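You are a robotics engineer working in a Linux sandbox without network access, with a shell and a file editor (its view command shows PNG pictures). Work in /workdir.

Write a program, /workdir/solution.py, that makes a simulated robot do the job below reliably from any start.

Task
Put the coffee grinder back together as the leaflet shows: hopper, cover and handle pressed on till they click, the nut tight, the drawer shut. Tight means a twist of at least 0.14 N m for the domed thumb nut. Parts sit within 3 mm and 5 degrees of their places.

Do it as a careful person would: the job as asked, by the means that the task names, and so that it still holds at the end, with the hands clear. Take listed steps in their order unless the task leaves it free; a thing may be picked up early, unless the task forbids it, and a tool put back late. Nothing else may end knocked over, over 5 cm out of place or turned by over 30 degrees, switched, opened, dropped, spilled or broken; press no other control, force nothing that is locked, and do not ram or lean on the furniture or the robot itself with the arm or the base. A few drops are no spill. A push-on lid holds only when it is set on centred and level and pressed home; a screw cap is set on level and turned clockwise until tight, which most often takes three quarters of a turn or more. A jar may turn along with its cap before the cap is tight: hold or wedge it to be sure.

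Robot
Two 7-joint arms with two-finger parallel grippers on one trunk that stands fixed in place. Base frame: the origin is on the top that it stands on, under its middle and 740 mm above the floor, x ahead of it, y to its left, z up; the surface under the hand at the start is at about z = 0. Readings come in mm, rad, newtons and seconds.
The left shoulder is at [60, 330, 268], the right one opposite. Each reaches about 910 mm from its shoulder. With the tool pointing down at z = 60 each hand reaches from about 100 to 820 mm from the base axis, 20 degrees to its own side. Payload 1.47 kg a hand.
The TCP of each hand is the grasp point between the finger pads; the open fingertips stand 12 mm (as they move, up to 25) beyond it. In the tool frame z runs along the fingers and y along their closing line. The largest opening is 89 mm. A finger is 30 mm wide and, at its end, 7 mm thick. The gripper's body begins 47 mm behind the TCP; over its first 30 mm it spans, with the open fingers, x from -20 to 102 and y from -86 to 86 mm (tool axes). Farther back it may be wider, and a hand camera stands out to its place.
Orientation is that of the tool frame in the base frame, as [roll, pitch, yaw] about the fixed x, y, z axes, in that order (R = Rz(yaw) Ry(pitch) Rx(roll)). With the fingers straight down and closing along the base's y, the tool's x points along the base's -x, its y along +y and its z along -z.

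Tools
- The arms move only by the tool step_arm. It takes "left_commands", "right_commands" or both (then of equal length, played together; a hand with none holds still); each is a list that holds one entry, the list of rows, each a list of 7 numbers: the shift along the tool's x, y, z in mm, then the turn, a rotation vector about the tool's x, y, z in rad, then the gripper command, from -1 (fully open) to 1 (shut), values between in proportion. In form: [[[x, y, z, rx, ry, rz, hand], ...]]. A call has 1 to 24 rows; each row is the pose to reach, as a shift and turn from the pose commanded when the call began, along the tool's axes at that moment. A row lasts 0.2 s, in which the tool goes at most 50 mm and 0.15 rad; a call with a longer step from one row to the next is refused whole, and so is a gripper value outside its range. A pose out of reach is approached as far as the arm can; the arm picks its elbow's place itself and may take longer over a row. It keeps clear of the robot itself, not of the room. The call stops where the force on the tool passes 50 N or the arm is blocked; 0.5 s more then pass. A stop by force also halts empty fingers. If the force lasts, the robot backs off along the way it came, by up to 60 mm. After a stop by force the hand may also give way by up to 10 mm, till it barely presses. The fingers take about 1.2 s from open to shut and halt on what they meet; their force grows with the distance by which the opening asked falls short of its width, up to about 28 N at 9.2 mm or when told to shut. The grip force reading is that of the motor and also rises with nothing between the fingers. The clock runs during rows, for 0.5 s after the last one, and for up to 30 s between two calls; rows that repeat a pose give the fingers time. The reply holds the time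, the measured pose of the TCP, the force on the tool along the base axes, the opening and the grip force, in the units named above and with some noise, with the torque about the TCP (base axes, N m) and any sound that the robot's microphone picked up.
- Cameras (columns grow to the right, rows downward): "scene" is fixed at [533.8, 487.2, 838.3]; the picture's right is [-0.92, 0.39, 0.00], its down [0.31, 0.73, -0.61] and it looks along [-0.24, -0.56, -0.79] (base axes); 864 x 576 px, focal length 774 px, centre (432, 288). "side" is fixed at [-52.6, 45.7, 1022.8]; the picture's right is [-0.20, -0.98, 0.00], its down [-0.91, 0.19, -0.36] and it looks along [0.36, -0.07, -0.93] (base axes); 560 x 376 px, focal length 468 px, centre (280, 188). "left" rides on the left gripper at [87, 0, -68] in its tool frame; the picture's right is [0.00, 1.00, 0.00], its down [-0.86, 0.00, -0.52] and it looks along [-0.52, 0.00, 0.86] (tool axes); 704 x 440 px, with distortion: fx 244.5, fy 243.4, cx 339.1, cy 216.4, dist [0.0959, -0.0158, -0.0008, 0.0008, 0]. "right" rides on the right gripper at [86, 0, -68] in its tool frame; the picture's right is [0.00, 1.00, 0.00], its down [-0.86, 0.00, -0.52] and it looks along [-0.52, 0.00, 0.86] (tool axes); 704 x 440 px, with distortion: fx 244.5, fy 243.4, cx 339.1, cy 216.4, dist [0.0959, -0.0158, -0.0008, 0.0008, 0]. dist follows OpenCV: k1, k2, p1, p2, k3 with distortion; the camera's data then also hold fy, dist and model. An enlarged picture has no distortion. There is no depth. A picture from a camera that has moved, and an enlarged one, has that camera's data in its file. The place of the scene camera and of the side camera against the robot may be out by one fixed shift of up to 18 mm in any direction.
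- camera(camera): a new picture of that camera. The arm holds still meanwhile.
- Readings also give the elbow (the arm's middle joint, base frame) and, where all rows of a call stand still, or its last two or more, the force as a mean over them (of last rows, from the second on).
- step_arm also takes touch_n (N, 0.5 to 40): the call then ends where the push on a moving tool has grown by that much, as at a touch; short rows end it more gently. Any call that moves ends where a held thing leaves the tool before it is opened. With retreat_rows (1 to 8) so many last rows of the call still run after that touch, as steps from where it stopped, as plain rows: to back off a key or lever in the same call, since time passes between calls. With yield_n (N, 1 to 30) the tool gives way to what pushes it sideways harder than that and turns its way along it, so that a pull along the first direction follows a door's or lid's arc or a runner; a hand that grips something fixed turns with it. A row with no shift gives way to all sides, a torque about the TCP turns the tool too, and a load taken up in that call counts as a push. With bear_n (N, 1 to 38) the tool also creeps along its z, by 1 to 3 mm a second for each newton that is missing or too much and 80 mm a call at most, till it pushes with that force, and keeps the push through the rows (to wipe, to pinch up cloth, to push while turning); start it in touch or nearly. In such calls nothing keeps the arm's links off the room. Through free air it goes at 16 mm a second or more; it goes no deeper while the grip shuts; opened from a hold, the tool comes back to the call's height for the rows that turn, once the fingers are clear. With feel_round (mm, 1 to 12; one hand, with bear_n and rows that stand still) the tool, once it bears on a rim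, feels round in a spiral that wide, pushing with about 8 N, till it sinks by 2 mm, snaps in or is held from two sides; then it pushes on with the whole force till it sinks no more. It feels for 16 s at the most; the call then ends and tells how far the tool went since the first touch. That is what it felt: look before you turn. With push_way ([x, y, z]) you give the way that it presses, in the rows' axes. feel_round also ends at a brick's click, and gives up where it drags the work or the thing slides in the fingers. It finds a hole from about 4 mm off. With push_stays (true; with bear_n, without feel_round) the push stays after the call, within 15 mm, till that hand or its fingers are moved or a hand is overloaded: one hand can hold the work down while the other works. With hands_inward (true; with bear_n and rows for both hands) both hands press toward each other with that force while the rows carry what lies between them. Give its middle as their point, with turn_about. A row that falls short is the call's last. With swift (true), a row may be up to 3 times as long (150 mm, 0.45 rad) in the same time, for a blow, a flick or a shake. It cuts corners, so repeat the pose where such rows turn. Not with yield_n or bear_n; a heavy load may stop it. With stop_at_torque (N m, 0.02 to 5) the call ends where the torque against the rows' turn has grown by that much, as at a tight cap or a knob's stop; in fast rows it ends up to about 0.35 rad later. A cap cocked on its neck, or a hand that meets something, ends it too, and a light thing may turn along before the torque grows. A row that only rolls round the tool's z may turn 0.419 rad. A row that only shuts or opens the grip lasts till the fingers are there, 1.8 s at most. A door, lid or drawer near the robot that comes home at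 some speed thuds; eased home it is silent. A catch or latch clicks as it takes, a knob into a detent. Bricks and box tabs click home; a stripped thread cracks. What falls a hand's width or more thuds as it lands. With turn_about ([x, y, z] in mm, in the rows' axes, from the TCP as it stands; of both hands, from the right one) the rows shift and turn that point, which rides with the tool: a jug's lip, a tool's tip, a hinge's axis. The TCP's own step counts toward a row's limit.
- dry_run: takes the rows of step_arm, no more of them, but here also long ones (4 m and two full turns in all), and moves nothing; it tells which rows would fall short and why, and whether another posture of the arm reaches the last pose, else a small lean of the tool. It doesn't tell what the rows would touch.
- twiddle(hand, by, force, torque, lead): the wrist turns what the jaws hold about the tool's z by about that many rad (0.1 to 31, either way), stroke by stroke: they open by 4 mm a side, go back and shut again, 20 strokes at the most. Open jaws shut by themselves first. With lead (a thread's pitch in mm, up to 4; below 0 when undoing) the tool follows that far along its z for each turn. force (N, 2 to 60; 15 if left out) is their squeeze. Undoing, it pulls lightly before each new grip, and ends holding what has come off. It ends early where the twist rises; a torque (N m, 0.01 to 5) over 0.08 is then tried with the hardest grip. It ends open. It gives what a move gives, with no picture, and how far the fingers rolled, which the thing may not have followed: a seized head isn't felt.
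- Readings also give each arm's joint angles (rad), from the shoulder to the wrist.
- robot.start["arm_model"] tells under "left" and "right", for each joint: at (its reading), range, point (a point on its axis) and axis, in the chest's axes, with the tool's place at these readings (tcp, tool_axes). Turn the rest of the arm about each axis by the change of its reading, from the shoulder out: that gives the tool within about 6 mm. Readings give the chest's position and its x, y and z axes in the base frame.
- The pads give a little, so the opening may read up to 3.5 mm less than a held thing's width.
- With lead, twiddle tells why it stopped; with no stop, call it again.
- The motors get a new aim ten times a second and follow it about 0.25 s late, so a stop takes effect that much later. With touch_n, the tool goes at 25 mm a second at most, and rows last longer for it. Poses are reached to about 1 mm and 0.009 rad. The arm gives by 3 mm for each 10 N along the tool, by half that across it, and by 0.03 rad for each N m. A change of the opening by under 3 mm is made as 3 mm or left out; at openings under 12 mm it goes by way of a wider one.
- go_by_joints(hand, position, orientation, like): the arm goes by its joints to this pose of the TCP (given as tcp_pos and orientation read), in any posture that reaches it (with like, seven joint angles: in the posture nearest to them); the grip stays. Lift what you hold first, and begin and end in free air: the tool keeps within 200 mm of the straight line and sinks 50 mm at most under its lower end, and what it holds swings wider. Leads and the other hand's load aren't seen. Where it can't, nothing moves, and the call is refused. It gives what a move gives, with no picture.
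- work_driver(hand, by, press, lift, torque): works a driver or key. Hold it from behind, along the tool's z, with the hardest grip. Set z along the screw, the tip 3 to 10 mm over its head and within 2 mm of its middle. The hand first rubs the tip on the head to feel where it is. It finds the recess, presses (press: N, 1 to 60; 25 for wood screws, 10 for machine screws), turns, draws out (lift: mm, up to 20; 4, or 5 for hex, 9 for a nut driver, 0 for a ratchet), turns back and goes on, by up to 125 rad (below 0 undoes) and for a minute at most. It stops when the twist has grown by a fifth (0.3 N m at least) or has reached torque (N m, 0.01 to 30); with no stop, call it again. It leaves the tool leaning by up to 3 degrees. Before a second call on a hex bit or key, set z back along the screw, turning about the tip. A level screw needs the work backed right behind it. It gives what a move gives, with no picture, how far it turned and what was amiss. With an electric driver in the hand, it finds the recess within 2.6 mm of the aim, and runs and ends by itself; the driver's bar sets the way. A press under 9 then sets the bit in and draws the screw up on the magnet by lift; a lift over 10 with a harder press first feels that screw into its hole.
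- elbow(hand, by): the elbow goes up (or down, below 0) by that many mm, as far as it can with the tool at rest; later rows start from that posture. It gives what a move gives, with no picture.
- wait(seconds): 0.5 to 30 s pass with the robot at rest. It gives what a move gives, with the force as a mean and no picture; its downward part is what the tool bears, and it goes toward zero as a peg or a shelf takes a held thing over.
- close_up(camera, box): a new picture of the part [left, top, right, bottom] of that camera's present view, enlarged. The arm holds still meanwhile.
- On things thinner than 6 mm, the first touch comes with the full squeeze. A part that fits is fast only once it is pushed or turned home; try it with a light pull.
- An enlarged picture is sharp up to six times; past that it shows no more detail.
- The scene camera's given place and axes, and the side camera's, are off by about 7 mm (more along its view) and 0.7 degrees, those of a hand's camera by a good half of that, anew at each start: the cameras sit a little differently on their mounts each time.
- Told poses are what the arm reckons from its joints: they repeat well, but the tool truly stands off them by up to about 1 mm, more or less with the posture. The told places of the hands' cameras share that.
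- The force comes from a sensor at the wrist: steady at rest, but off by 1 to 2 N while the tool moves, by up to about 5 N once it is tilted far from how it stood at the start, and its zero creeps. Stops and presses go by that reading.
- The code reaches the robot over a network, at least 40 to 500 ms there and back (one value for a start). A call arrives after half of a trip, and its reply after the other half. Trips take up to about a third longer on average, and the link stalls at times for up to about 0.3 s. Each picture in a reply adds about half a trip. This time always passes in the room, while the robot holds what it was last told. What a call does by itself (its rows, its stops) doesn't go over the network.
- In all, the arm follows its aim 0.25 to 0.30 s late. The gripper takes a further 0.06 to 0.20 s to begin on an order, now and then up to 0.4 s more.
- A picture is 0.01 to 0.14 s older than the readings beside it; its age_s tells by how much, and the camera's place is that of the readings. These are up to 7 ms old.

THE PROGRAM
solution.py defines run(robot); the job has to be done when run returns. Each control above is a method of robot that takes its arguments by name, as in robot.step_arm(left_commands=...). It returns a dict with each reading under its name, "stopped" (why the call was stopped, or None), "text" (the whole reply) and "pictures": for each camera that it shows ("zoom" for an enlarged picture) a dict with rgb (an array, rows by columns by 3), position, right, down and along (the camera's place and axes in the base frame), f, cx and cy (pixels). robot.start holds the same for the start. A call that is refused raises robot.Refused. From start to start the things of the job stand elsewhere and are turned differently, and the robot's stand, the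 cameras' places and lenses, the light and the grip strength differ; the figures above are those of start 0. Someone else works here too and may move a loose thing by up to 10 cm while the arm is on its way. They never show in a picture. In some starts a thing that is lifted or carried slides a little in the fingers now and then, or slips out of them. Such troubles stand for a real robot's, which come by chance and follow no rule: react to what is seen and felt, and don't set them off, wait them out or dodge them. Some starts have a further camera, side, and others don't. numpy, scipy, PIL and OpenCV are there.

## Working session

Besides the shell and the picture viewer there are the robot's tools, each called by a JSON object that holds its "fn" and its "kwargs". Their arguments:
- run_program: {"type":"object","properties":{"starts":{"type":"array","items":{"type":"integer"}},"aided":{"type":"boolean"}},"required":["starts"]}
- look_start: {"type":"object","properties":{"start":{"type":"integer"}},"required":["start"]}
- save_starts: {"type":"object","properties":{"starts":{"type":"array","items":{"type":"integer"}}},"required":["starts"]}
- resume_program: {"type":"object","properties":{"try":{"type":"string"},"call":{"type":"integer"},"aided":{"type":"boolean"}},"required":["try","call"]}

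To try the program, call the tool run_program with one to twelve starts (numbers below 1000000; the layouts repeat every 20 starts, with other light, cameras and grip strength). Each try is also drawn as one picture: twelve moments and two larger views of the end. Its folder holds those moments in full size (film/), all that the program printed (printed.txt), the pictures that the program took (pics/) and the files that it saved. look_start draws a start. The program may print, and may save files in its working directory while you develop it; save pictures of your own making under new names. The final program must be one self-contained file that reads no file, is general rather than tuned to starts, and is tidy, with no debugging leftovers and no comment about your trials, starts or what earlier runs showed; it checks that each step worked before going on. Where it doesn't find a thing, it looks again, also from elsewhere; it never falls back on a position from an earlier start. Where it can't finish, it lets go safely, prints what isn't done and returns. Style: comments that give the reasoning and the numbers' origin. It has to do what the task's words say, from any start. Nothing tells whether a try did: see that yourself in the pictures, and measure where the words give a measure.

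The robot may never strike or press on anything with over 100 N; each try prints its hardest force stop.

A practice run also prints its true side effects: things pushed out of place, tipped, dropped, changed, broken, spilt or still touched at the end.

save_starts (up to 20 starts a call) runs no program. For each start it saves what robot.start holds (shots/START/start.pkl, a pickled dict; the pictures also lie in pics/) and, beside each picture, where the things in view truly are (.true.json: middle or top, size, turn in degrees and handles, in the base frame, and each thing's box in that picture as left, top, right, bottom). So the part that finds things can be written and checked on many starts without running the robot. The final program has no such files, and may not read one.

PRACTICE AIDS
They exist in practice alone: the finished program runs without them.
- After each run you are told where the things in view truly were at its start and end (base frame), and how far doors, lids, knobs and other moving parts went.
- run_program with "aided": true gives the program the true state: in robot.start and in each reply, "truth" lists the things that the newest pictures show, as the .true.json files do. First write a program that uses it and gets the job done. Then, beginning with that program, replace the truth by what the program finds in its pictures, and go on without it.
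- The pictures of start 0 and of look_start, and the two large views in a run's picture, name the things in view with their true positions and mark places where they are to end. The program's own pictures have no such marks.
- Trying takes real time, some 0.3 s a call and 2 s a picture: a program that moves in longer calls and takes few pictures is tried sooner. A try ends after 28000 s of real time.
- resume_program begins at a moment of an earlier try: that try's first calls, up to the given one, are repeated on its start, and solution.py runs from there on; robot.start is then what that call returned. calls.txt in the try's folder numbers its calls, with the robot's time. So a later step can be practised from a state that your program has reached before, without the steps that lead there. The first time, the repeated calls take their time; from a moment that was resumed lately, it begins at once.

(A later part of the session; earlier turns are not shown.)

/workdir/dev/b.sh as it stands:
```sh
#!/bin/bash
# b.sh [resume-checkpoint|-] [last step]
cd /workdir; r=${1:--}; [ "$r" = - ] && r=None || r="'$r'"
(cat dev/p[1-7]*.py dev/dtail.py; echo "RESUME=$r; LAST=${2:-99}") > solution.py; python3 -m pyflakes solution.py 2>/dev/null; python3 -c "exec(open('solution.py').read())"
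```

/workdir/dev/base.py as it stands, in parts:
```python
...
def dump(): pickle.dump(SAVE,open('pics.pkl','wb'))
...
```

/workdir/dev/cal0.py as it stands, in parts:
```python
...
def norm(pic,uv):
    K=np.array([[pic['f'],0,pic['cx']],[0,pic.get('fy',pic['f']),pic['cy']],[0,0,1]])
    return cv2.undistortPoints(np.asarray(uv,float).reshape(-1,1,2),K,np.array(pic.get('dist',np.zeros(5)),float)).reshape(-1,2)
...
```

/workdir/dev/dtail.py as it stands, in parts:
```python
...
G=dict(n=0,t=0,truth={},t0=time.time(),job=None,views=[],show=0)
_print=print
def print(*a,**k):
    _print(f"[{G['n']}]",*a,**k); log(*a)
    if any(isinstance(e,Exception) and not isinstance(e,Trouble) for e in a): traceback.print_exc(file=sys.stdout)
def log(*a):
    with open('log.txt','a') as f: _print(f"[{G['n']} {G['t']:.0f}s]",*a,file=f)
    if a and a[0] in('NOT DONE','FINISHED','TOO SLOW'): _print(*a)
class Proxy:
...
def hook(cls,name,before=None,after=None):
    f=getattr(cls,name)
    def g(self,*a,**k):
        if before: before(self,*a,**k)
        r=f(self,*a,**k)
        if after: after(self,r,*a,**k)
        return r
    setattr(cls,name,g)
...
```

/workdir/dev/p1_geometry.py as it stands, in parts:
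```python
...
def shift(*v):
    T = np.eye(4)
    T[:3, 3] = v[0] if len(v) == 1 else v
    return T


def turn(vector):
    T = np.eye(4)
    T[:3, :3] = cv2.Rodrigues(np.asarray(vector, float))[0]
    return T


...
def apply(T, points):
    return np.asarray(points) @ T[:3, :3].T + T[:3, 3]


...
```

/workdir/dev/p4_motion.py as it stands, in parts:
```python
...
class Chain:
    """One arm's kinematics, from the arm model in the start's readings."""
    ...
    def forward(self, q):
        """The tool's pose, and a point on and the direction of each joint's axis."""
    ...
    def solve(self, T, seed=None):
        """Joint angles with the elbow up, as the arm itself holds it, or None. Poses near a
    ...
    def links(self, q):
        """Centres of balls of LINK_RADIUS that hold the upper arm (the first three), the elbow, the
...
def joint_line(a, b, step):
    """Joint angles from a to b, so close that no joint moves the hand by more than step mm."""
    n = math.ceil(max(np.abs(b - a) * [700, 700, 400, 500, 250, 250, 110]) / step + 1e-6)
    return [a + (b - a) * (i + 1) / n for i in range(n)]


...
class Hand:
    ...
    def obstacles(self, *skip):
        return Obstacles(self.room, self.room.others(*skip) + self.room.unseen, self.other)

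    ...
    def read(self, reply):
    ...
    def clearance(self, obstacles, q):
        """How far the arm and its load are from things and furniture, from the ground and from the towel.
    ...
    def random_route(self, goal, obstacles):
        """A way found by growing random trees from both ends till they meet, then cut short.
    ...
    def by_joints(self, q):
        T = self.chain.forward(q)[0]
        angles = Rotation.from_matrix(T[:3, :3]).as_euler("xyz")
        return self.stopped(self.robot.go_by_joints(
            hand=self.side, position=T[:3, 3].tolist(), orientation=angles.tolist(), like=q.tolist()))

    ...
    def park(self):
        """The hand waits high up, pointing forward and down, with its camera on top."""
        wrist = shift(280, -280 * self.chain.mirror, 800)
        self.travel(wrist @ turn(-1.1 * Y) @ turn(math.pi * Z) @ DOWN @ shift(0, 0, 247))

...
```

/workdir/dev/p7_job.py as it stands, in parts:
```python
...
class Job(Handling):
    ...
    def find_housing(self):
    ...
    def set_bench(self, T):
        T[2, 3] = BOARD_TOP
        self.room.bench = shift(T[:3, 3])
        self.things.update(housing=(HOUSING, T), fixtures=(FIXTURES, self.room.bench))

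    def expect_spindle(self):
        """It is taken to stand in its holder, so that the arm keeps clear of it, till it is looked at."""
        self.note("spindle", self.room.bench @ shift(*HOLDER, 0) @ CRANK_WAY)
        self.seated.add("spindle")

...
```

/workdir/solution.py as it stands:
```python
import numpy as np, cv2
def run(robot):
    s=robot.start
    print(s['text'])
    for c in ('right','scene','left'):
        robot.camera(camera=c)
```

```bash
cd /workdir; ls runs/055_start1001/pics; python3 - <<'E'
import cv2,glob,numpy as np
fs=sorted(glob.glob('runs/055_start1001/pics/*.png'))
ims=[cv2.imread(f) for f in fs[-3:]]+[cv2.imread('shots/1001/pics/000_right.png')]
ims=[cv2.resize(i,(704,440)) for i in ims]
cv2.imwrite('/tmp/a.jpg',np.vstack([np.hstack(ims[:2]),np.hstack(ims[2:])]))
E
cat > dev/t45.py <<'E'
exec(open('/workdir/dev/dv.py').read())
s=pickle.load(open('shots/1001/start.pkl','rb'))
class R: start=s; Refused=KeyError
job=Job(R); job.set_bench(shift(369.2,-105.8,10)); job.expect_spindle(); h=job.helper; L=job.hand
L.q=np.array([0.908, 0.531, 0.176, 0.92, -0.087, 1.698, -0.52]); L.T=L.chain.forward(L.q)[0]
T=shift(280, -280, 800) @ turn(-1.1 * Y) @ turn(math.pi * Z) @ DOWN @ shift(0, 0, 247); goal=h.chain.solve(T); ob=h.obstacles()
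np.set_printoptions(suppress=True,precision=2,linewidth=200)
def show(q):
    l=h.chain.links(q); print(q,h.chain.forward(q)[0][:3,3].round(),h.clearance(ob,q).round(),'wrist',l[-3:].round().tolist())
show(h.q)
for q in h.random_route(goal,ob): show(q)
q=np.array([-0.808, -0.791, -0.869, 1.841, 0.367, 1.588, 1.421]); show(q); print(h.chain.links(q).round()); T=h.chain.forward(q)[0]; print(apply(T,[(86,0,-68),(0,0,-185),(0,0,-100)]).round())
E
python3 dev/t45.py
```

```text
016_right.json
016_right.png
017_scene.json
017_scene.png
018_left.json
018_left.png
[-1.09 -0.27 -0.39  1.88 -0.1   1.52  1.69] [  69. -730.  376.] [  2. 364. -70.] wrist [[60.0, -655.0, 623.0], [68.0, -731.0, 623.0], [69.0, -730.0, 575.0]]
[-1.09 -0.48 -0.71  2.42 -0.13  0.77  1.45] [ -27. -755.  262.] [ 30. 231.  11.] wrist [[-49.0, -597.0, 465.0], [-61.0, -667.0, 490.0], [-54.0, -685.0, 445.0]]
[-1.01 -0.9  -0.84  2.45 -0.13  0.66  1.39] [ -50. -750.  379.] [ 30. 332.  59.] wrist [[-107.0, -525.0, 492.0], [-133.0, -581.0, 538.0], [-116.0, -614.0, 506.0]]
[-0.92 -1.32 -0.96  2.47 -0.13  0.54  1.33] [ -94. -720.  459.] [ 28. 395. 117.] wrist [[-167.0, -473.0, 466.0], [-210.0, -510.0, 516.0], [-187.0, -551.0, 505.0]]
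[-0.82 -1.56 -0.78  2.47 -0.26  1.24  1.37] [  15. -608.  414.] [ 26. 364.  23.] wrist [[-155.0, -435.0, 500.0], [-155.0, -493.0, 550.0], [-122.0, -516.0, 523.0]]
[-0.72 -1.8  -0.6   2.47 -0.4   1.94  1.42] [  -7. -478.  331.] [ 30. 295.  17.] wrist [[-160.0, -380.0, 514.0], [-125.0, -441.0, 544.0], [-102.0, -448.0, 502.0]]
[-0.7  -1.6  -0.38  1.93  0.27  1.22  1.18] [ -38. -415.  730.] [ 30. 634. 127.] wrist [[-233.0, -279.0, 631.0], [-256.0, -305.0, 698.0], [-213.0, -327.0, 705.0]]
[-0.4  -1.35  0.06  2.13 -0.46  1.03  0.21] [ 183. -436.  714.] [ 29. 652.  59.] wrist [[-16.0, -274.0, 681.0], [11.0, -262.0, 751.0], [45.0, -296.0, 744.0]]
[-0.24 -0.96  0.1   1.95 -0.23  0.93  0.15] [ 349. -379.  721.] [ 30. 673.  90.] wrist [[104.0, -298.0, 729.0], [134.0, -287.0, 798.0], [176.0, -305.0, 783.0]]
[-0.09 -0.56  0.15  1.78  0.    0.82  0.09] [ 500. -280.  688.] [ 30. 656.  91.] wrist [[246.0, -286.0, 732.0], [280.0, -280.0, 800.0], [323.0, -280.0, 778.0]]
[-0.81 -0.79 -0.87  1.84  0.37  1.59  1.42] [  20. -659.  529.] [-15. 473.  42.] wrist [[-172.0, -533.0, 647.0], [-178.0, -607.0, 666.0], [-139.0, -617.0, 639.0]]
[[  10. -277.  340.]
 [ -26. -240.  392.]
 [ -62. -202.  443.]
 [ -76. -223.  512.]
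 [-147. -228.  466.]
 [-148. -247.  487.]
 [-149. -284.  531.]
 [-151. -322.  575.]
 [-156. -361.  599.]
 [-164. -400.  603.]
 [-172. -440.  608.]
 [-180. -479.  613.]
 [-188. -519.  617.]
 [-172. -533.  647.]
 [-178. -607.  666.]
 [-139. -617.  639.]]
[[ -86. -670.  502.]
 [-129. -620.  632.]
 [ -60. -638.  584.]]
```

View /tmp/a.jpg

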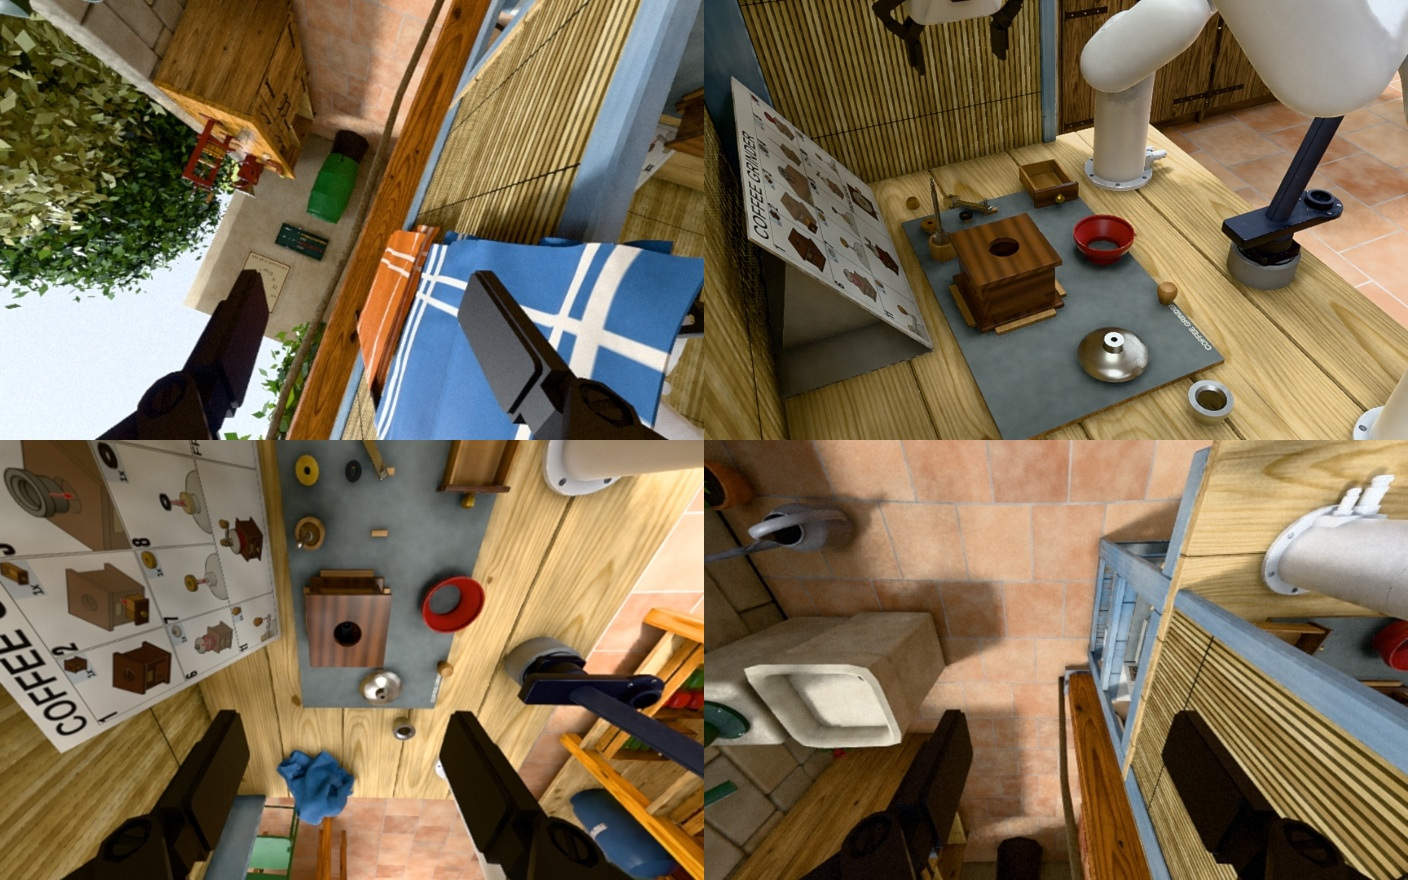

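```bash
cd /workdir; cat >> dev/dtail.py <<'E'
def _swing(s,r,q):
    if np.abs(s.q-q).max()>0.06: log('  swing off',s.side,q,s.q,s.clearance(s.obstacles(),q),s.clearance(s.obstacles(),s.q))
hook(Hand,'swing_to',after=_swing)
E
dev/b.sh - 0; cat >> solution.py <<'E'
hook(Hand,'swing_to',before=lambda s,q: s.side=='right' and _print('plan',q,s.clearance(s.obstacles(),q),'now',s.q,s.clearance(s.obstacles(),s.q),G['t']))
def run(robot):
    job=G['job']=Job(Proxy(robot,robot.start)); job.find_housing()
    try: job.helper.park()
    except Exception as e: _print(e,job.helper.q)
E
```

```text
(no output)
```

{"fn": "run_program", "kwargs": {"starts": [1001,29], "aided": true}}

```text
start 1001: the program ran to its end; ended at 49 s after 25 calls; force stops 0; side effects: none; picture: runs/056_start1001/film.png
truly, at the start (base frame, mm): grounds drawer middle [208.0, -316.0, 29.0], turned 177.0 degrees; burr ring middle [230.0, 183.0, 16.0], turned -176.0 degrees; burr spindle middle [425.0, -230.0, 86.0], turned -90.0 degrees; knurled collar middle [425.0, -300.0, 20.0], turned -90.0 degrees; fibre washer middle [365.0, -300.0, 20.0], turned -90.0 degrees; grinder crank middle [350.0, -332.0, 24.0], turned 124.0 degrees; bean hopper middle [202.0, -128.0, 32.0], turned -155.0 degrees; hopper cover middle [293.0, 65.0, 29.0], turned -90.0 degrees; domed thumb nut middle [432.0, -389.0, 10.0], turned 73.0 degrees; crank handle middle [175.0, 7.0, 27.0], turned 109.0 degrees; grinder housing middle [370.0, -105.0, 58.0], turned -90.0 degrees; coffee grinder work board middle [315.0, -105.0, 21.0], turned -90.0 degrees
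truly, at the end (base frame, mm): grounds drawer middle [208.0, -316.0, 29.0], turned 177.0 degrees; burr ring middle [230.0, 183.0, 16.0], turned -176.0 degrees; burr spindle middle [425.0, -230.0, 86.0], turned -90.0 degrees; knurled collar middle [425.0, -300.0, 20.0], turned -90.0 degrees; fibre washer middle [365.0, -300.0, 20.0], turned -90.0 degrees; grinder crank middle [350.0, -332.0, 24.0], turned 124.0 degrees; bean hopper middle [202.0, -128.0, 32.0], turned -155.0 degrees; hopper cover middle [293.0, 65.0, 29.0], turned -90.0 degrees; domed thumb nut middle [432.0, -389.0, 10.0], turned 73.0 degrees; crank handle middle [175.0, 7.0, 27.0], turned 109.0 degrees; grinder housing middle [370.0, -105.0, 58.0], turned -90.0 degrees; coffee grinder leaflet middle [588.0, -262.0, 133.0], turned -91.0 degrees; coffee grinder work board middle [315.0, -105.0, 21.0], turned -90.0 degrees
8 -1.18  2.26 -0.96  1.    1.81] [ 20.86 201.04 155.14] now [-1.36 -0.38 -0.93  2.34 -0.53  0.88  1.62] [ 30.   198.21 103.46] 20.5
plan [-1.61  0.06 -1.14  2.65 -1.65  1.65  2.03] [ 30.   168.65  57.37] now [-1.61 -0.27 -1.17  2.26 -0.95  0.99  1.81] [ 20.23 201.48 154.16] 21.9
plan [-1.83  0.43 -1.52  2.58 -1.03  1.29  0.71] [ 24.85 135.45   5.98] now [-1.6   0.04 -1.15  2.65 -1.66  1.66  2.02] [ 30.   169.36  61.45] 23.6
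plan [-1.74  0.06 -1.37  2.35 -0.94  1.38  1.03] [ 30.   147.35  74.78] now [-1.83  0.45 -1.53  2.59 -1.02  1.27  0.69] [ 22.14 135.73   1.88] 25.9
plan [-1.65 -0.31 -1.22  2.12 -0.85  1.48  1.36] [ 30.   214.94 158.28] now [-1.72  0.06 -1.39  2.35 -0.94  1.39  1.03] [ 30.   147.78  75.35] 27.2
plan [-1.56 -0.68 -1.07  1.89 -0.76  1.57  1.69] [ 22.28 335.4  195.46] now [-1.67 -0.3  -1.21  2.12 -0.83  1.47  1.35] [ 30.   215.19 156.81] 28.5
plan [-1.4  -0.63 -1.01  1.78 -0.74  1.54  1.56] [ 21.8  387.55 189.6 ] now [-1.58 -0.65 -1.06  1.89 -0.73  1.54  1.67] [ 22.36 336.52 192.42] 29.8
plan [-1.29 -0.71 -0.93  1.6  -0.5   1.46  1.63] [ 17.93 477.16 195.87] now [-1.45 -0.59 -1.01  1.78 -0.7   1.51  1.53] [ 21.36 387.17 186.53] 31.6
plan [-1.09 -1.   -0.77  1.17 -0.18  1.76  1.5 ] [ 20.23 618.92 215.07] now [-1.33 -0.68 -0.93  1.61 -0.45  1.44  1.59] [ 16.64 476.95 193.21] 33.6
plan [-0.9  -1.13 -0.39  1.19 -0.08  1.4   1.28] [ 29.17 758.08 216.63] now [-1.11 -1.   -0.78  1.19 -0.17  1.75  1.49] [ 18.4  618.1  215.53] 34.9
plan [-0.71 -1.26 -0.    1.21  0.02  1.03  1.06] [ 20.9  787.79 215.35] now [-0.91 -1.13 -0.39  1.19 -0.07  1.4   1.27] [ 28.04 757.76 216.71] 36.4
plan [-0.57 -1.64  0.01  1.66 -1.    0.54  0.78] [ 30.   703.22 229.39] now [-0.71 -1.27 -0.01  1.21  0.02  1.03  1.06] [ 19.85 786.52 216.03] 37.9
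plan [-0.4  -1.35  0.06  2.13 -0.46  1.03  0.21] [ 28.82 651.6   58.82] now [-0.58 -1.64 -0.    1.67 -0.98  0.53  0.77] [ 30.   702.78 230.24] 40.0
plan [-0.05 -1.24 -0.03  2.15 -0.38  0.86  0.31] [ 23.98 656.67  54.67] now [-0.4  -1.35  0.06  2.13 -0.45  1.03  0.21] [ 29.09 651.04  59.09] 41.6
plan [ 0.3  -1.13 -0.12  2.18 -0.29  0.68  0.4 ] [ 21.22 649.82  43.84] now [-0.06 -1.24 -0.03  2.15 -0.36  0.86  0.3 ] [ 24.72 656.99  55.4 ] 42.9
plan [ 0.08 -0.85  0.09  2.14  0.78  0.26  0.91] [ 30.   643.4  107.97] now [ 0.28 -1.13 -0.12  2.18 -0.27  0.68  0.39] [ 22.54 650.81  44.54] 44.9
plan [-0.09 -0.56  0.15  1.78  0.    0.82  0.09] [ 30.   656.19  90.54] now [ 0.09 -0.85  0.09  2.14  0.78  0.26  0.9 ] [ 30.   643.27 107.21] 47.0

start 29: the program ran to its end; ended at 47 s after 15 calls; force stops 1, the hardest at 63 N; side effects: none; picture: runs/056_start29/film.png
truly, at the start (base frame, mm): grounds drawer middle [212.0, -352.0, 28.0], turned -136.0 degrees; burr ring middle [172.0, 152.0, 16.0], turned -123.0 degrees; burr spindle middle [425.0, -230.0, 86.0], turned -90.0 degrees; knurled collar middle [425.0, -300.0, 20.0], turned -90.0 degrees; fibre washer middle [365.0, -300.0, 20.0], turned -90.0 degrees; grinder crank middle [312.0, -240.0, 22.0], turned 178.0 degrees; bean hopper middle [337.0, 167.0, 22.0], turned 28.0 degrees; hopper cover middle [183.0, -144.0, 29.0], turned -176.0 degrees; domed thumb nut middle [352.0, -394.0, 10.0], turned -146.0 degrees; crank handle middle [152.0, -60.0, 17.0], turned 53.0 degrees; blue hand towel middle [158.0, -538.0, 585.0], its own corners [[285.0, -536.0, 433.0], [48.0, -539.0, 445.0], [23.0, -544.0, 456.0], [293.0, -546.0, 461.0]], 6% lying open; grinder housing middle [370.0, -105.0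, 58.0], turned -90.0 degrees; coffee grinder leaflet middle [585.0, -256.0, 133.0], turned -88.0 degrees; coffee grinder work board middle [315.0, -105.0, 21.0], turned -90.0 degrees
truly, at the end (base frame, mm): grounds drawer middle [212.0, -352.0, 28.0], turned -136.0 degrees; burr ring middle [172.0, 152.0, 16.0], turned -123.0 degrees; burr spindle middle [425.0, -230.0, 86.0], turned -90.0 degrees; knurled collar middle [425.0, -300.0, 20.0], turned -90.0 degrees; fibre washer middle [365.0, -300.0, 20.0], turned -90.0 degrees; grinder crank middle [312.0, -240.0, 22.0], turned 178.0 degrees; bean hopper middle [337.0, 167.0, 22.0], turned 28.0 degrees; hopper cover middle [183.0, -144.0, 29.0], turned -176.0 degrees; domed thumb nut middle [352.0, -394.0, 10.0], turned -146.0 degrees; crank handle middle [152.0, -60.0, 17.0], turned 53.0 degrees; blue hand towel middle [158.0, -537.0, 585.0], its own corners [[285.0, -536.0, 433.0], [48.0, -528.0, 444.0], [23.0, -539.0, 456.0], [293.0, -546.0, 461.0]], 6% lying open; grinder housing middle [370.0, -105.0, 58.0], turned -90.0 degrees; coffee grinder work board middle [315.0, -105.0, 21.0], turned -90.0 degrees
plan [-0.72 -0.56 -0.89  2.1   0.23  1.32  1.75] [ 30.   336.07  33.52] now [-0.92 -0.31 -0.53  2.   -0.16  1.42  1.74] [ 14.55 324.53 -72.65] 11.2
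plan [-0.52 -0.81 -1.26  2.21  0.62  1.23  1.77] [ 30.   297.61  84.11] now [-0.75 -0.54 -0.88  2.11  0.25  1.33  1.74] [ 30.   335.48  30.29] 36.3
plan [-0.56 -1.17 -1.15  2.14  0.35  1.38  1.44] [ 30.   350.75  54.26] now [-0.52 -0.82 -1.26  2.21  0.61  1.23  1.78] [ 30.   297.94  84.25] 37.6
plan [-0.59 -1.53 -1.03  2.08  0.07  1.53  1.12] [ 30.   395.15  88.22] now [-0.69 -0.9  -1.17  2.12  0.57  1.5   1.24] [ 30.   351.09  53.88] 39.1
plan [-0.63 -1.89 -0.91  2.02 -0.2   1.67  0.8 ] [ 30.   354.8  163.07] now [-0.96 -0.83 -1.19  2.04  0.59  1.77  0.55] [ 30.   395.74  88.31] 40.7
plan [-0.66 -1.89 -0.51  1.98 -0.56  1.32  0.93] [ 30.   501.24 228.93] now [-1.07 -0.96 -1.3   1.99  0.46  1.8   0.01] [ 26.11 355.15 162.68] 42.4
plan [-0.69 -1.88 -0.1   1.94 -0.91  0.97  1.05] [ 23.47 610.22 248.89] now [-1.64 -0.86 -1.    1.94  0.8   1.5  -0.12] [-14.51 501.82 212.52] 43.9
stopped (right hand): the force on the tool passed its limit at 63 N (the readings are from after the stop); the commanded pose is now the measured one [-1.19 -0.92 -0.96  1.58  0.75  1.68 -0.96]
```

```bash
cd /workdir; cat > dev/t46.py <<'E'
exec(open('/workdir/dev/dv.py').read())
import re
np.set_printoptions(suppress=True,precision=2,linewidth=220)
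s=pickle.load(open('shots/1001/start.pkl','rb'))
c=Chain(s,'right')
for r in('056_start29','056_start1001'):
    rows=[[np.array(x.split(),float) for x in re.findall(r'\[([^\]]*)\]',l)] for l in open(f'runs/{r}/printed.txt') if l.startswith('plan')]
    print(r)
    for a,b in zip(rows,rows[1:]):
        p,g=a[0],b[2]
        Tp,Pp,_=c.forward(p); Tg,Pg,_=c.forward(g)
        print(p,f'off {np.abs(p-g).max():.2f} tool {norm(Tp[:3,3]-Tg[:3,3]):.0f}','j3',Pp[2].round(),Pg[2].round(),'elbow',Pp[3].round(),Pg[3].round(),'wrist',Pp[5].round())
E
python3 dev/t46.py; grep -h "swing off" runs/056*/log.txt | cut -c1-200
```

```text
056_start29
[-0.72 -0.56 -0.89  2.1   0.23  1.32  1.75] off 0.03 tool 7 j3 [ -57. -227.  516.] [ -50. -227.  519.] elbow [ -63. -277.  534.] [ -57. -276.  537.] wrist [ -58. -627.  556.]
[-0.52 -0.81 -1.26  2.21  0.62  1.23  1.77] off 0.01 tool 2 j3 [-124. -225.  470.] [-126. -224.  468.] elbow [-139. -273.  482.] [-141. -272.  480.] wrist [-143. -624.  455.]
[-0.56 -1.17 -1.15  2.14  0.35  1.38  1.44] off 0.27 tool 4 j3 [-169. -187.  382.] [-117. -184.  450.] elbow [-187. -232.  402.] [-138. -229.  466.] wrist [-209. -574.  480.]
[-0.59 -1.53 -1.03  2.08  0.07  1.53  1.12] off 0.70 tool 2 j3 [-183. -167.  280.] [ -64. -153.  466.] elbow [-207. -205.  307.] [ -96. -192.  480.] wrist [-280. -504.  476.]
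[-0.63 -1.89 -0.91  2.02 -0.2   1.67  0.8 ] off 0.93 tool 4 j3 [-165. -166.  176.] [ -55. -119.  436.] elbow [-197. -194.  207.] [ -96. -151.  448.] wrist [-349. -417.  431.]
[-0.66 -1.89 -0.51  1.98 -0.56  1.32  0.93] off 1.36 tool 4 j3 [-160. -159.  176.] [  75. -108.  459.] elbow [-187. -171.  220.] [  30. -124.  481.] wrist [-316. -284.  526.]
056_start1001
[-1.09 -0.48 -0.71  2.42 -0.13  0.77  1.45] off 0.03 tool 1 j3 [  -3. -210.  528.] [   2. -211.  529.] elbow [ -17. -257.  546.] [ -12. -258.  548.] wrist [ -48. -597.  463.]
[-1.34 -0.38 -0.94  2.34 -0.55  0.89  1.63] off 0.02 tool 3 j3 [  35. -224.  540.] [  37. -224.  540.] elbow [   0. -262.  552.] [   2. -261.  552.] wrist [-182. -543.  448.]
[-1.59 -0.28 -1.18  2.26 -0.96  1.    1.81] off 0.02 tool 3 j3 [  62. -249.  550.] [  63. -252.  551.] elbow [  13. -267.  555.] [  14. -270.  556.] wrist [-280. -420.  436.]
[-1.61  0.06 -1.14  2.65 -1.65  1.65  2.03] off 0.02 tool 2 j3 [  59. -348.  561.] [  60. -342.  561.] elbow [  11. -368.  559.] [  11. -362.  560.] wrist [-201. -439.  289.]
[-1.83  0.43 -1.52  2.58 -1.03  1.29  0.71] off 0.02 tool 5 j3 [  29. -448.  534.] [  27. -453.  532.] elbow [ -23. -437.  533.] [ -24. -442.  531.] wrist [-238. -284.  302.]
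[-1.74  0.06 -1.37  2.35 -0.94  1.38  1.03] off 0.02 tool 3 j3 [  57. -347.  561.] [  57. -347.  561.] elbow [   5. -349.  560.] [   5. -349.  560.] wrist [-291. -347.  371.]
[-1.65 -0.31 -1.22  2.12 -0.85  1.48  1.36] off 0.02 tool 1 j3 [  67. -241.  547.] [  69. -244.  548.] elbow [  17. -254.  553.] [  18. -257.  554.] wrist [-306. -372.  480.]
[-1.56 -0.68 -1.07  1.89 -0.76  1.57  1.69] off 0.03 tool 9 j3 [  58. -146.  496.] [  62. -153.  501.] elbow [  12. -166.  512.] [  16. -173.  517.] wrist [-293. -321.  591.]
[-1.4  -0.63 -1.01  1.78 -0.74  1.54  1.56] off 0.05 tool 6 j3 [  31. -160.  505.] [  40. -168.  512.] elbow [  -9. -190.  521.] [  -1. -197.  527.] wrist [-277. -386.  635.]
[-1.29 -0.71 -0.93  1.6  -0.5   1.46  1.63] off 0.05 tool 3 j3 [   7. -146.  490.] [  16. -151.  496.] elbow [ -27. -181.  511.] [ -19. -185.  516.] wrist [-261. -366.  696.]
[-1.09 -1.   -0.77  1.17 -0.18  1.76  1.5 ] off 0.02 tool 5 j3 [ -54. -111.  426.] [ -50. -109.  426.] elbow [ -77. -146.  458.] [ -74. -144.  458.] wrist [-282. -183.  741.]
[-0.9  -1.13 -0.39  1.19 -0.08  1.4   1.28] off 0.01 tool 3 j3 [-105. -122.  393.] [-103. -121.  393.] elbow [-108. -151.  437.] [-106. -149.  437.] wrist [-235. -168.  764.]
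[-0.71 -1.26 -0.    1.21  0.02  1.03  1.06] off 0.01 tool 9 j3 [-152. -148.  358.] [-152. -148.  355.] elbow [-139. -159.  408.] [-141. -158.  405.] wrist [-211.  -97.  746.]
[-0.57 -1.64  0.01  1.66 -1.    0.54  0.78] off 0.02 tool 5 j3 [-186. -172.  248.] [-185. -170.  248.] elbow [-189. -170.  300.] [-188. -168.  300.] wrist [-247. -129.  644.]
[-0.4  -1.35  0.06  2.13 -0.46  1.03  0.21] off 0.01 tool 2 j3 [-203. -219.  332.] [-203. -219.  332.] elbow [-192. -220.  383.] [-192. -220.  383.] wrist [ -13. -274.  681.]
[-0.05 -1.24 -0.03  2.15 -0.38  0.86  0.31] off 0.02 tool 1 j3 [-217. -316.  363.] [-217. -313.  363.] elbow [-200. -319.  413.] [-200. -316.  413.] wrist [  22. -340.  684.]
[ 0.3  -1.13 -0.12  2.18 -0.29  0.68  0.4 ] off 0.02 tool 4 j3 [-193. -408.  393.] [-195. -403.  393.] elbow [-170. -408.  440.] [-172. -403.  440.] wrist [  88. -369.  676.]
[ 0.08 -0.85  0.09  2.14  0.78  0.26  0.91] off 0.01 tool 4 j3 [-159. -348.  461.] [-159. -350.  461.] elbow [-125. -340.  501.] [-125. -342.  501.] wrist [ 178. -286.  669.]
[3 6s]   swing off left [0.18 0.03 0.15 1.68 0.48 1.54 1.33] [ 0.44  0.03 -0.12  1.68  0.5   1.54  1.32] [ 29.71 195.45    inf] [ 29.86 195.14    inf]
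[11 39s]   swing off right [-0.56 -1.17 -1.15  2.14  0.35  1.38  1.44] [-0.69 -0.9  -1.17  2.12  0.57  1.5   1.24] [ 30.   350.75  54.26] [ 30.   351.09  53.88]
[12 41s]   swing off right [-0.59 -1.53 -1.03  2.08  0.07  1.53  1.12] [-0.96 -0.83 -1.19  2.04  0.59  1.77  0.55] [ 30.   395.15  88.22] [ 30.   395.74  88.31]
[13 42s]   swing off right [-0.63 -1.89 -0.91  2.02 -0.2   1.67  0.8 ] [-1.07 -0.96 -1.3   1.99  0.46  1.8   0.01] [ 30.   354.8  163.07] [ 26.11 355.15 162.68]
[14 44s]   swing off right [-0.66 -1.89 -0.51  1.98 -0.56  1.32  0.93] [-1.64 -0.86 -1.    1.94  0.8   1.5  -0.12] [ 30.   501.24 228.93] [-14.51 501.82 212.52]
```

```bash
cd /workdir; dev/b.sh - 0; cat >> solution.py <<'E'
def run(robot):
    s=pickle.load(open('/workdir/runs/040_start29/ck_0.pkl','rb'))['start']
    job=G['job']=Job(Proxy(robot,s)); h=job.helper; h.read(robot.start); job.hand.read(robot.start)
    job.set_bench(shift(370,-105,10)); ob=h.obstacles(); rng=np.random.default_rng(1); data=[]
    low,high=h.chain.range.T+[[0.12],[-0.12]]
    def room(q):
        T, links = h.chain.forward(q)[0], h.chain.links(q)
        wrist = np.vstack([links[-3:], apply(T, [-30 * Z, -110 * Z])])
        return np.r_[h.clearance(ob, q), links[:, 2].min() - LINK_RADIUS, norm(wrist[:, None] - links[:4]).min() - 2 * LINK_RADIUS]
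    centre=np.array([-0.6,-1.3,-0.9,2.1,0.2,1.3,1.2])
    while len(data)<220:
        q=np.clip(h.q+0.25*rng.standard_normal(7)+0.15*(centre-h.q),low,high)
        if any(np.any(room(v)<(25,65,20,80,20)) for v in joint_line(h.q,q,40)): 
            if rng.random()<0.002: break
            continue
        q0=h.q.copy()
        try: why=h.by_joints(q)
        except robot.Refused as e: why='REF '+str(e)
        data.append((q0,q,h.q.copy(),why))
        if why and 'force' in why: break
    pickle.dump(data,open('data.pkl','wb')); _print(len(data),sum(np.abs(d[1]-d[2]).max()>0.12 for d in data),[d[3] for d in data if d[3]][:5])
E
```

```text
(no output)
```

{"fn": "resume_program", "kwargs": {"try": "056_start29", "call": 10}}

```text
start 29: the program ran to its end; ended at 131 s after 61 calls; force stops 0; side effects: none; picture: runs/057_start29/film.png
truly, at the start (base frame, mm): grounds drawer middle [212.0, -352.0, 28.0], turned -136.0 degrees; burr ring middle [172.0, 152.0, 16.0], turned -123.0 degrees; burr spindle middle [425.0, -230.0, 86.0], turned -90.0 degrees; knurled collar middle [425.0, -300.0, 20.0], turned -90.0 degrees; fibre washer middle [365.0, -300.0, 20.0], turned -90.0 degrees; grinder crank middle [312.0, -240.0, 22.0], turned 178.0 degrees; bean hopper middle [337.0, 167.0, 22.0], turned 28.0 degrees; hopper cover middle [183.0, -144.0, 29.0], turned -176.0 degrees; domed thumb nut middle [352.0, -394.0, 10.0], turned -146.0 degrees; crank handle middle [152.0, -60.0, 17.0], turned 53.0 degrees; blue hand towel middle [158.0, -538.0, 585.0], its own corners [[285.0, -536.0, 433.0], [48.0, -539.0, 445.0], [23.0, -544.0, 456.0], [293.0, -546.0, 461.0]], 6% lying open; grinder housing middle [370.0, -105.0, 58.0], turned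 -90.0 degrees; coffee grinder leaflet middle [585.0, -256.0, 133.0], turned -88.0 degrees; coffee grinder work board middle [315.0, -105.0, 21.0], turned -90.0 degrees
truly, at the end (base frame, mm): grounds drawer middle [212.0, -352.0, 28.0], turned -136.0 degrees; burr ring middle [172.0, 152.0, 16.0], turned -123.0 degrees; burr spindle middle [425.0, -230.0, 86.0], turned -90.0 degrees; knurled collar middle [425.0, -300.0, 20.0], turned -90.0 degrees; fibre washer middle [365.0, -300.0, 20.0], turned -90.0 degrees; grinder crank middle [312.0, -240.0, 22.0], turned 178.0 degrees; bean hopper middle [337.0, 167.0, 22.0], turned 28.0 degrees; hopper cover middle [183.0, -144.0, 29.0], turned -176.0 degrees; domed thumb nut middle [352.0, -394.0, 10.0], turned -146.0 degrees; crank handle middle [152.0, -60.0, 17.0], turned 53.0 degrees; blue hand towel middle [158.0, -537.0, 585.0], its own corners [[285.0, -536.0, 433.0], [48.0, -529.0, 444.0], [23.0, -540.0, 456.0], [293.0, -546.0, 461.0]], 6% lying open; grinder housing middle [370.0, -105.0, 58.0], turned -90.0 degrees; coffee grinder work board middle [315.0, -105.0, 21.0], turned -90.0 degrees
61 20 ['REF it found no way there; nothing moved', 'REF it found no way there; nothing moved', 'REF it found no way there; nothing moved', 'REF it found no way there; nothing moved', 'stopped (right hand): the arm was blocked (upper arm on something outside); the commanded pose is now the measured one']
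```

```bash
cd /workdir; cat > dev/t47.py <<'E'
exec(open('/workdir/dev/dv.py').read())
np.set_printoptions(suppress=True,precision=2,linewidth=220)
s=pickle.load(open('shots/1001/start.pkl','rb'))
c=Chain(s,'right')
for q0,p,g,why in pickle.load(open('runs/057_start29/data.pkl','rb')):
    Tp,Pp,A=c.forward(p); Tg,Pg,_=c.forward(g); off=np.abs(p-g).max()
    print('X' if off>0.12 else ' ',p[:4],f'{off:.2f}','j3',Pp[2].round(),'elbow',Pp[3].round(),'wrist',Pp[5].round(),Pg[3].round() if off>0.12 else '',(why or '')[:30])
E
python3 dev/t47.py
```

```text
X [-0.44 -0.68 -1.13  1.87] 0.18 j3 [-107. -251.  495.] elbow [-112. -301.  510.] wrist [-126. -644.  585.] [ -67. -302.  536.] 
  [-0.44 -0.61 -1.16  1.69] 0.10 j3 [ -92. -258.  508.] elbow [ -97. -309.  520.] wrist [-151. -638.  629.]  
  [-0.51 -0.62 -1.26  1.89] 0.01 j3 [ -89. -247.  506.] elbow [-102. -297.  516.] wrist [-171. -639.  549.]  
  [-0.51 -0.65 -1.45  1.65] 0.09 j3 [ -95. -243.  501.] elbow [-116. -291.  505.] wrist [-284. -593.  569.]  
X [-0.35 -1.09 -1.36  2.02] 0.16 j3 [-184. -242.  404.] elbow [-197. -292.  414.] wrist [-213. -642.  441.] [-174. -294.  449.] 
X [-0.35 -0.76 -1.43  1.64] 0.13 j3 [-131. -261.  480.] elbow [-143. -312.  485.] wrist [-260. -635.  557.] [-120. -318.  505.] 
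X [-0.35 -1.15 -1.72  1.92] 0.51 j3 [-191. -238.  389.] elbow [-212. -286.  382.] wrist [-311. -616.  315.] [-120. -318.  505.] REF it found no way there; not
  [-0.29 -0.62 -1.21  1.77] 0.01 j3 [-104. -282.  506.] elbow [-103. -333.  517.] wrist [-103. -675.  598.]  
X [-0.31 -0.76 -0.95  1.82] 0.16 j3 [-133. -269.  480.] elbow [-125. -316.  501.] wrist [ -63. -635.  635.] [ -94. -306.  522.] 
X [-0.25 -0.88 -1.2   1.62] 0.25 j3 [-159. -274.  454.] elbow [-160. -324.  468.] wrist [-209. -645.  602.] [-113. -321.  510.] 
X [-0.35 -1.27 -1.28  1.9 ] 0.63 j3 [-203. -234.  354.] elbow [-216. -283.  369.] wrist [-270. -619.  454.] [-113. -321.  510.] REF it found no way there; not
  [-0.4  -0.69 -1.7   1.88] 0.01 j3 [-113. -258.  493.] elbow [-138. -304.  489.] wrist [-285. -619.  438.]  
  [-0.09 -0.67 -1.54  1.68] 0.07 j3 [-121. -313.  498.] elbow [-125. -365.  499.] wrist [-173. -711.  538.]  
  [-0.36 -0.69 -1.88  1.78] 0.05 j3 [-114. -264.  495.] elbow [-143. -307.  485.] wrist [-341. -590.  421.]  
  [-0.47 -0.89 -1.68  1.76] 0.02 j3 [-143. -226.  452.] elbow [-170. -271.  448.] wrist [-357. -568.  425.]  
X [-0.59 -1.48 -1.44  1.88] 0.36 j3 [-182. -167.  295.] elbow [-211. -211.  302.] wrist [-376. -517.  344.] [-189. -224.  392.] 
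X [-0.44 -1.24 -1.46  1.79] 0.25 j3 [-190. -212.  364.] elbow [-211. -260.  370.] wrist [-348. -581.  407.] [-185. -273.  428.] 
  [-0.29 -1.15 -1.73  1.83] 0.01 j3 [-196. -252.  388.] elbow [-214. -301.  380.] wrist [-325. -629.  323.]  
X [-0.35 -1.63 -1.44  2.09] 0.33 j3 [-215. -229.  251.] elbow [-233. -278.  258.] wrist [-255. -625.  307.] [-222. -278.  346.] 
  [-0.63 -1.19 -1.43  1.89] 0.08 j3 [-160. -170.  377.] elbow [-188. -214.  384.] wrist [-351. -523.  417.]  
X [-0.38 -1.1  -1.19  1.95] 0.43 j3 [-183. -233.  401.] elbow [-192. -282.  419.] wrist [-211. -621.  509.] [-113. -285.  506.] 
  [-0.11 -0.84 -1.4   1.9 ] 0.01 j3 [-157. -307.  463.] elbow [-157. -359.  470.] wrist [-127. -708.  491.]  
  [-0.26 -0.55 -1.32  2.01] 0.01 j3 [ -87. -291.  518.] elbow [ -90. -343.  525.] wrist [ -67. -693.  504.]  
  [-0.47 -0.86 -1.35  1.99] 0.01 j3 [-137. -230.  460.] elbow [-154. -280.  469.] wrist [-216. -625.  480.]  
  [-0.14 -0.94 -1.45  1.78] 0.01 j3 [-174. -297.  442.] elbow [-177. -349.  447.] wrist [-205. -697.  484.]  
  [-0.44 -1.03 -1.5   2.06] 0.00 j3 [-167. -223.  419.] elbow [-188. -272.  422.] wrist [-249. -616.  394.]  
  [-0.8  -0.91 -1.42  2.19] 0.00 j3 [-102. -165.  448.] elbow [-135. -205.  455.] wrist [-269. -526.  411.]  
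X [-0.56 -1.23 -1.2   2.05] 0.16 j3 [-174. -184.  366.] elbow [-195. -229.  384.] wrist [-256. -564.  471.] [-172. -228.  424.] 
X [-0.48 -1.07 -0.83  2.04] 0.35 j3 [-169. -212.  408.] elbow [-171. -254.  440.] wrist [-121. -562.  601.] [ -93. -226.  501.] 
  [-0.89 -0.36 -1.24  2.18] 0.02 j3 [  -5. -249.  542.] elbow [ -34. -293.  548.] wrist [-184. -598.  463.]  
  [-1.01 -0.29 -1.17  2.13] 0.03 j3 [  16. -259.  549.] elbow [ -15. -301.  555.] wrist [-192. -596.  481.]  
  [-0.85 -0.54 -0.89  1.97] 0.05 j3 [ -40. -216.  519.] elbow [ -52. -265.  536.] wrist [-111. -606.  594.]  
X [-1.14 -0.76 -1.05  2.26] 0.29 j3 [ -24. -147.  481.] elbow [ -57. -184.  499.] wrist [-213. -498.  493.] [ -40. -268.  542.] REF it found no way there; not
  [-1.1  -0.43 -0.9   2.27] 0.02 j3 [   5. -221.  534.] elbow [ -19. -266.  548.] wrist [-127. -594.  483.]  
X [-0.7  -0.84 -1.06  2.05] 0.32 j3 [-106. -189.  464.] elbow [-123. -235.  483.] wrist [-181. -575.  547.] [ -43. -254.  537.] 
  [-1.07 -0.61 -1.03  2.47] 0.01 j3 [ -22. -182.  507.] elbow [ -51. -223.  523.] wrist [-139. -548.  424.]  
  [-0.92 -0.53 -1.1   2.65] 0.02 j3 [ -30. -211.  520.] elbow [ -55. -255.  533.] wrist [ -81. -558.  357.]  
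  [-1.26 -0.75 -1.19  2.89] 0.02 j3 [  -0. -140.  483.] elbow [ -42. -169.  497.] wrist [-108. -458.  309.]  
  [-1.28 -0.58 -1.37  2.65] 0.02 j3 [  14. -176.  513.] elbow [ -33. -199.  519.] wrist [-197. -440.  323.]  
  [-1.32 -0.42 -1.25  2.41] 0.03 j3 [  31. -215.  536.] elbow [ -14. -242.  543.] wrist [-235. -469.  392.]  
  [-1.1  -0.63 -1.55  2.56] 0.04 j3 [ -18. -176.  505.] elbow [ -64. -201.  506.] wrist [-223. -446.  312.]  
  [-1.31 -0.28 -1.05  2.56] 0.01 j3 [  39. -252.  550.] elbow [   2. -288.  557.] wrist [-162. -525.  357.]  
  [-1.15 -0.43 -0.89  2.73] 0.00 j3 [   9. -217.  534.] elbow [ -16. -261.  548.] wrist [ -65. -544.  346.]  
  [-1.27 -0.79 -1.04  2.39] 0.02 j3 [  -2. -132.  475.] elbow [ -40. -163.  493.] wrist [-206. -471.  457.]  
X [-1.18 -0.78 -1.16  2.06] 0.31 j3 [ -18. -139.  476.] elbow [ -57. -171.  491.] wrist [-284. -438.  521.] [  -5. -227.  540.] 
  [-0.99 -0.56 -1.43  1.94] 0.01 j3 [ -25. -200.  517.] elbow [ -65. -234.  521.] wrist [-315. -480.  502.]  
  [-0.86 -0.82 -1.44  2.02] 0.04 j3 [ -79. -168.  468.] elbow [-116. -205.  473.] wrist [-317. -492.  451.]  
  [-0.69 -0.43 -1.69  2.02] 0.02 j3 [ -33. -253.  535.] elbow [ -71. -289.  532.] wrist [-291. -548.  443.]  
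  [-0.77 -0.29 -1.65  1.95] 0.01 j3 [   0. -272.  549.] elbow [ -39. -307.  548.] wrist [-287. -548.  487.]  
  [-0.71 -0.76 -1.43  2.29] 0.03 j3 [ -93. -199.  481.] elbow [-123. -242.  486.] wrist [-209. -570.  394.]  
  [-0.93 -0.88 -1.33  1.95] 0.10 j3 [ -75. -149.  455.] elbow [-111. -186.  465.] wrist [-325. -463.  493.]  
  [-0.69 -0.54 -1.4   2.04] 0.00 j3 [ -57. -234.  519.] elbow [ -83. -279.  524.] wrist [-224. -598.  481.]  
  [-0.67 -0.6  -1.53  2.15] 0.00 j3 [ -69. -228.  511.] elbow [-100. -270.  512.] wrist [-242. -578.  418.]  
X [-0.6  -0.73 -1.49  2.58] 0.43 j3 [-102. -218.  485.] elbow [-129. -263.  488.] wrist [-119. -570.  318.] [ -99. -270.  513.] REF it found no way there; not
  [-0.1  -0.61 -1.58  2.05] 0.01 j3 [-107. -312.  508.] elbow [-113. -365.  508.] wrist [-100. -707.  432.]  
X [-0.17 -1.25 -1.29  1.8 ] 0.52 j3 [-214. -283.  360.] elbow [-218. -333.  374.] wrist [-245. -671.  464.] [-143. -334.  486.] 
  [-0.09 -0.54 -1.94  1.76] 0.02 j3 [ -89. -316.  520.] elbow [-110. -364.  510.] wrist [-254. -679.  454.]  
  [-0.53 -0.37 -1.73  1.71] 0.01 j3 [ -32. -276.  541.] elbow [ -65. -317.  538.] wrist [-293. -584.  546.]  
  [-0.09 -0.55 -1.26  1.81] 0.03 j3 [ -94. -317.  517.] elbow [ -84. -368.  526.] wrist [ -19. -709.  577.]  
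X [-0.28 -0.85 -1.41  1.48] 0.32 j3 [-152. -269.  461.] elbow [-161. -320.  467.] wrist [-298. -623.  580.] [-111. -335.  512.] 
X [-0.39 -0.89 -1.81  2.1 ] 1.09 j3 [-150. -243.  453.] elbow [-177. -287.  443.] wrist [-273. -600.  315.] [  51. -417.  553.] stopped (right hand): the arm 
```

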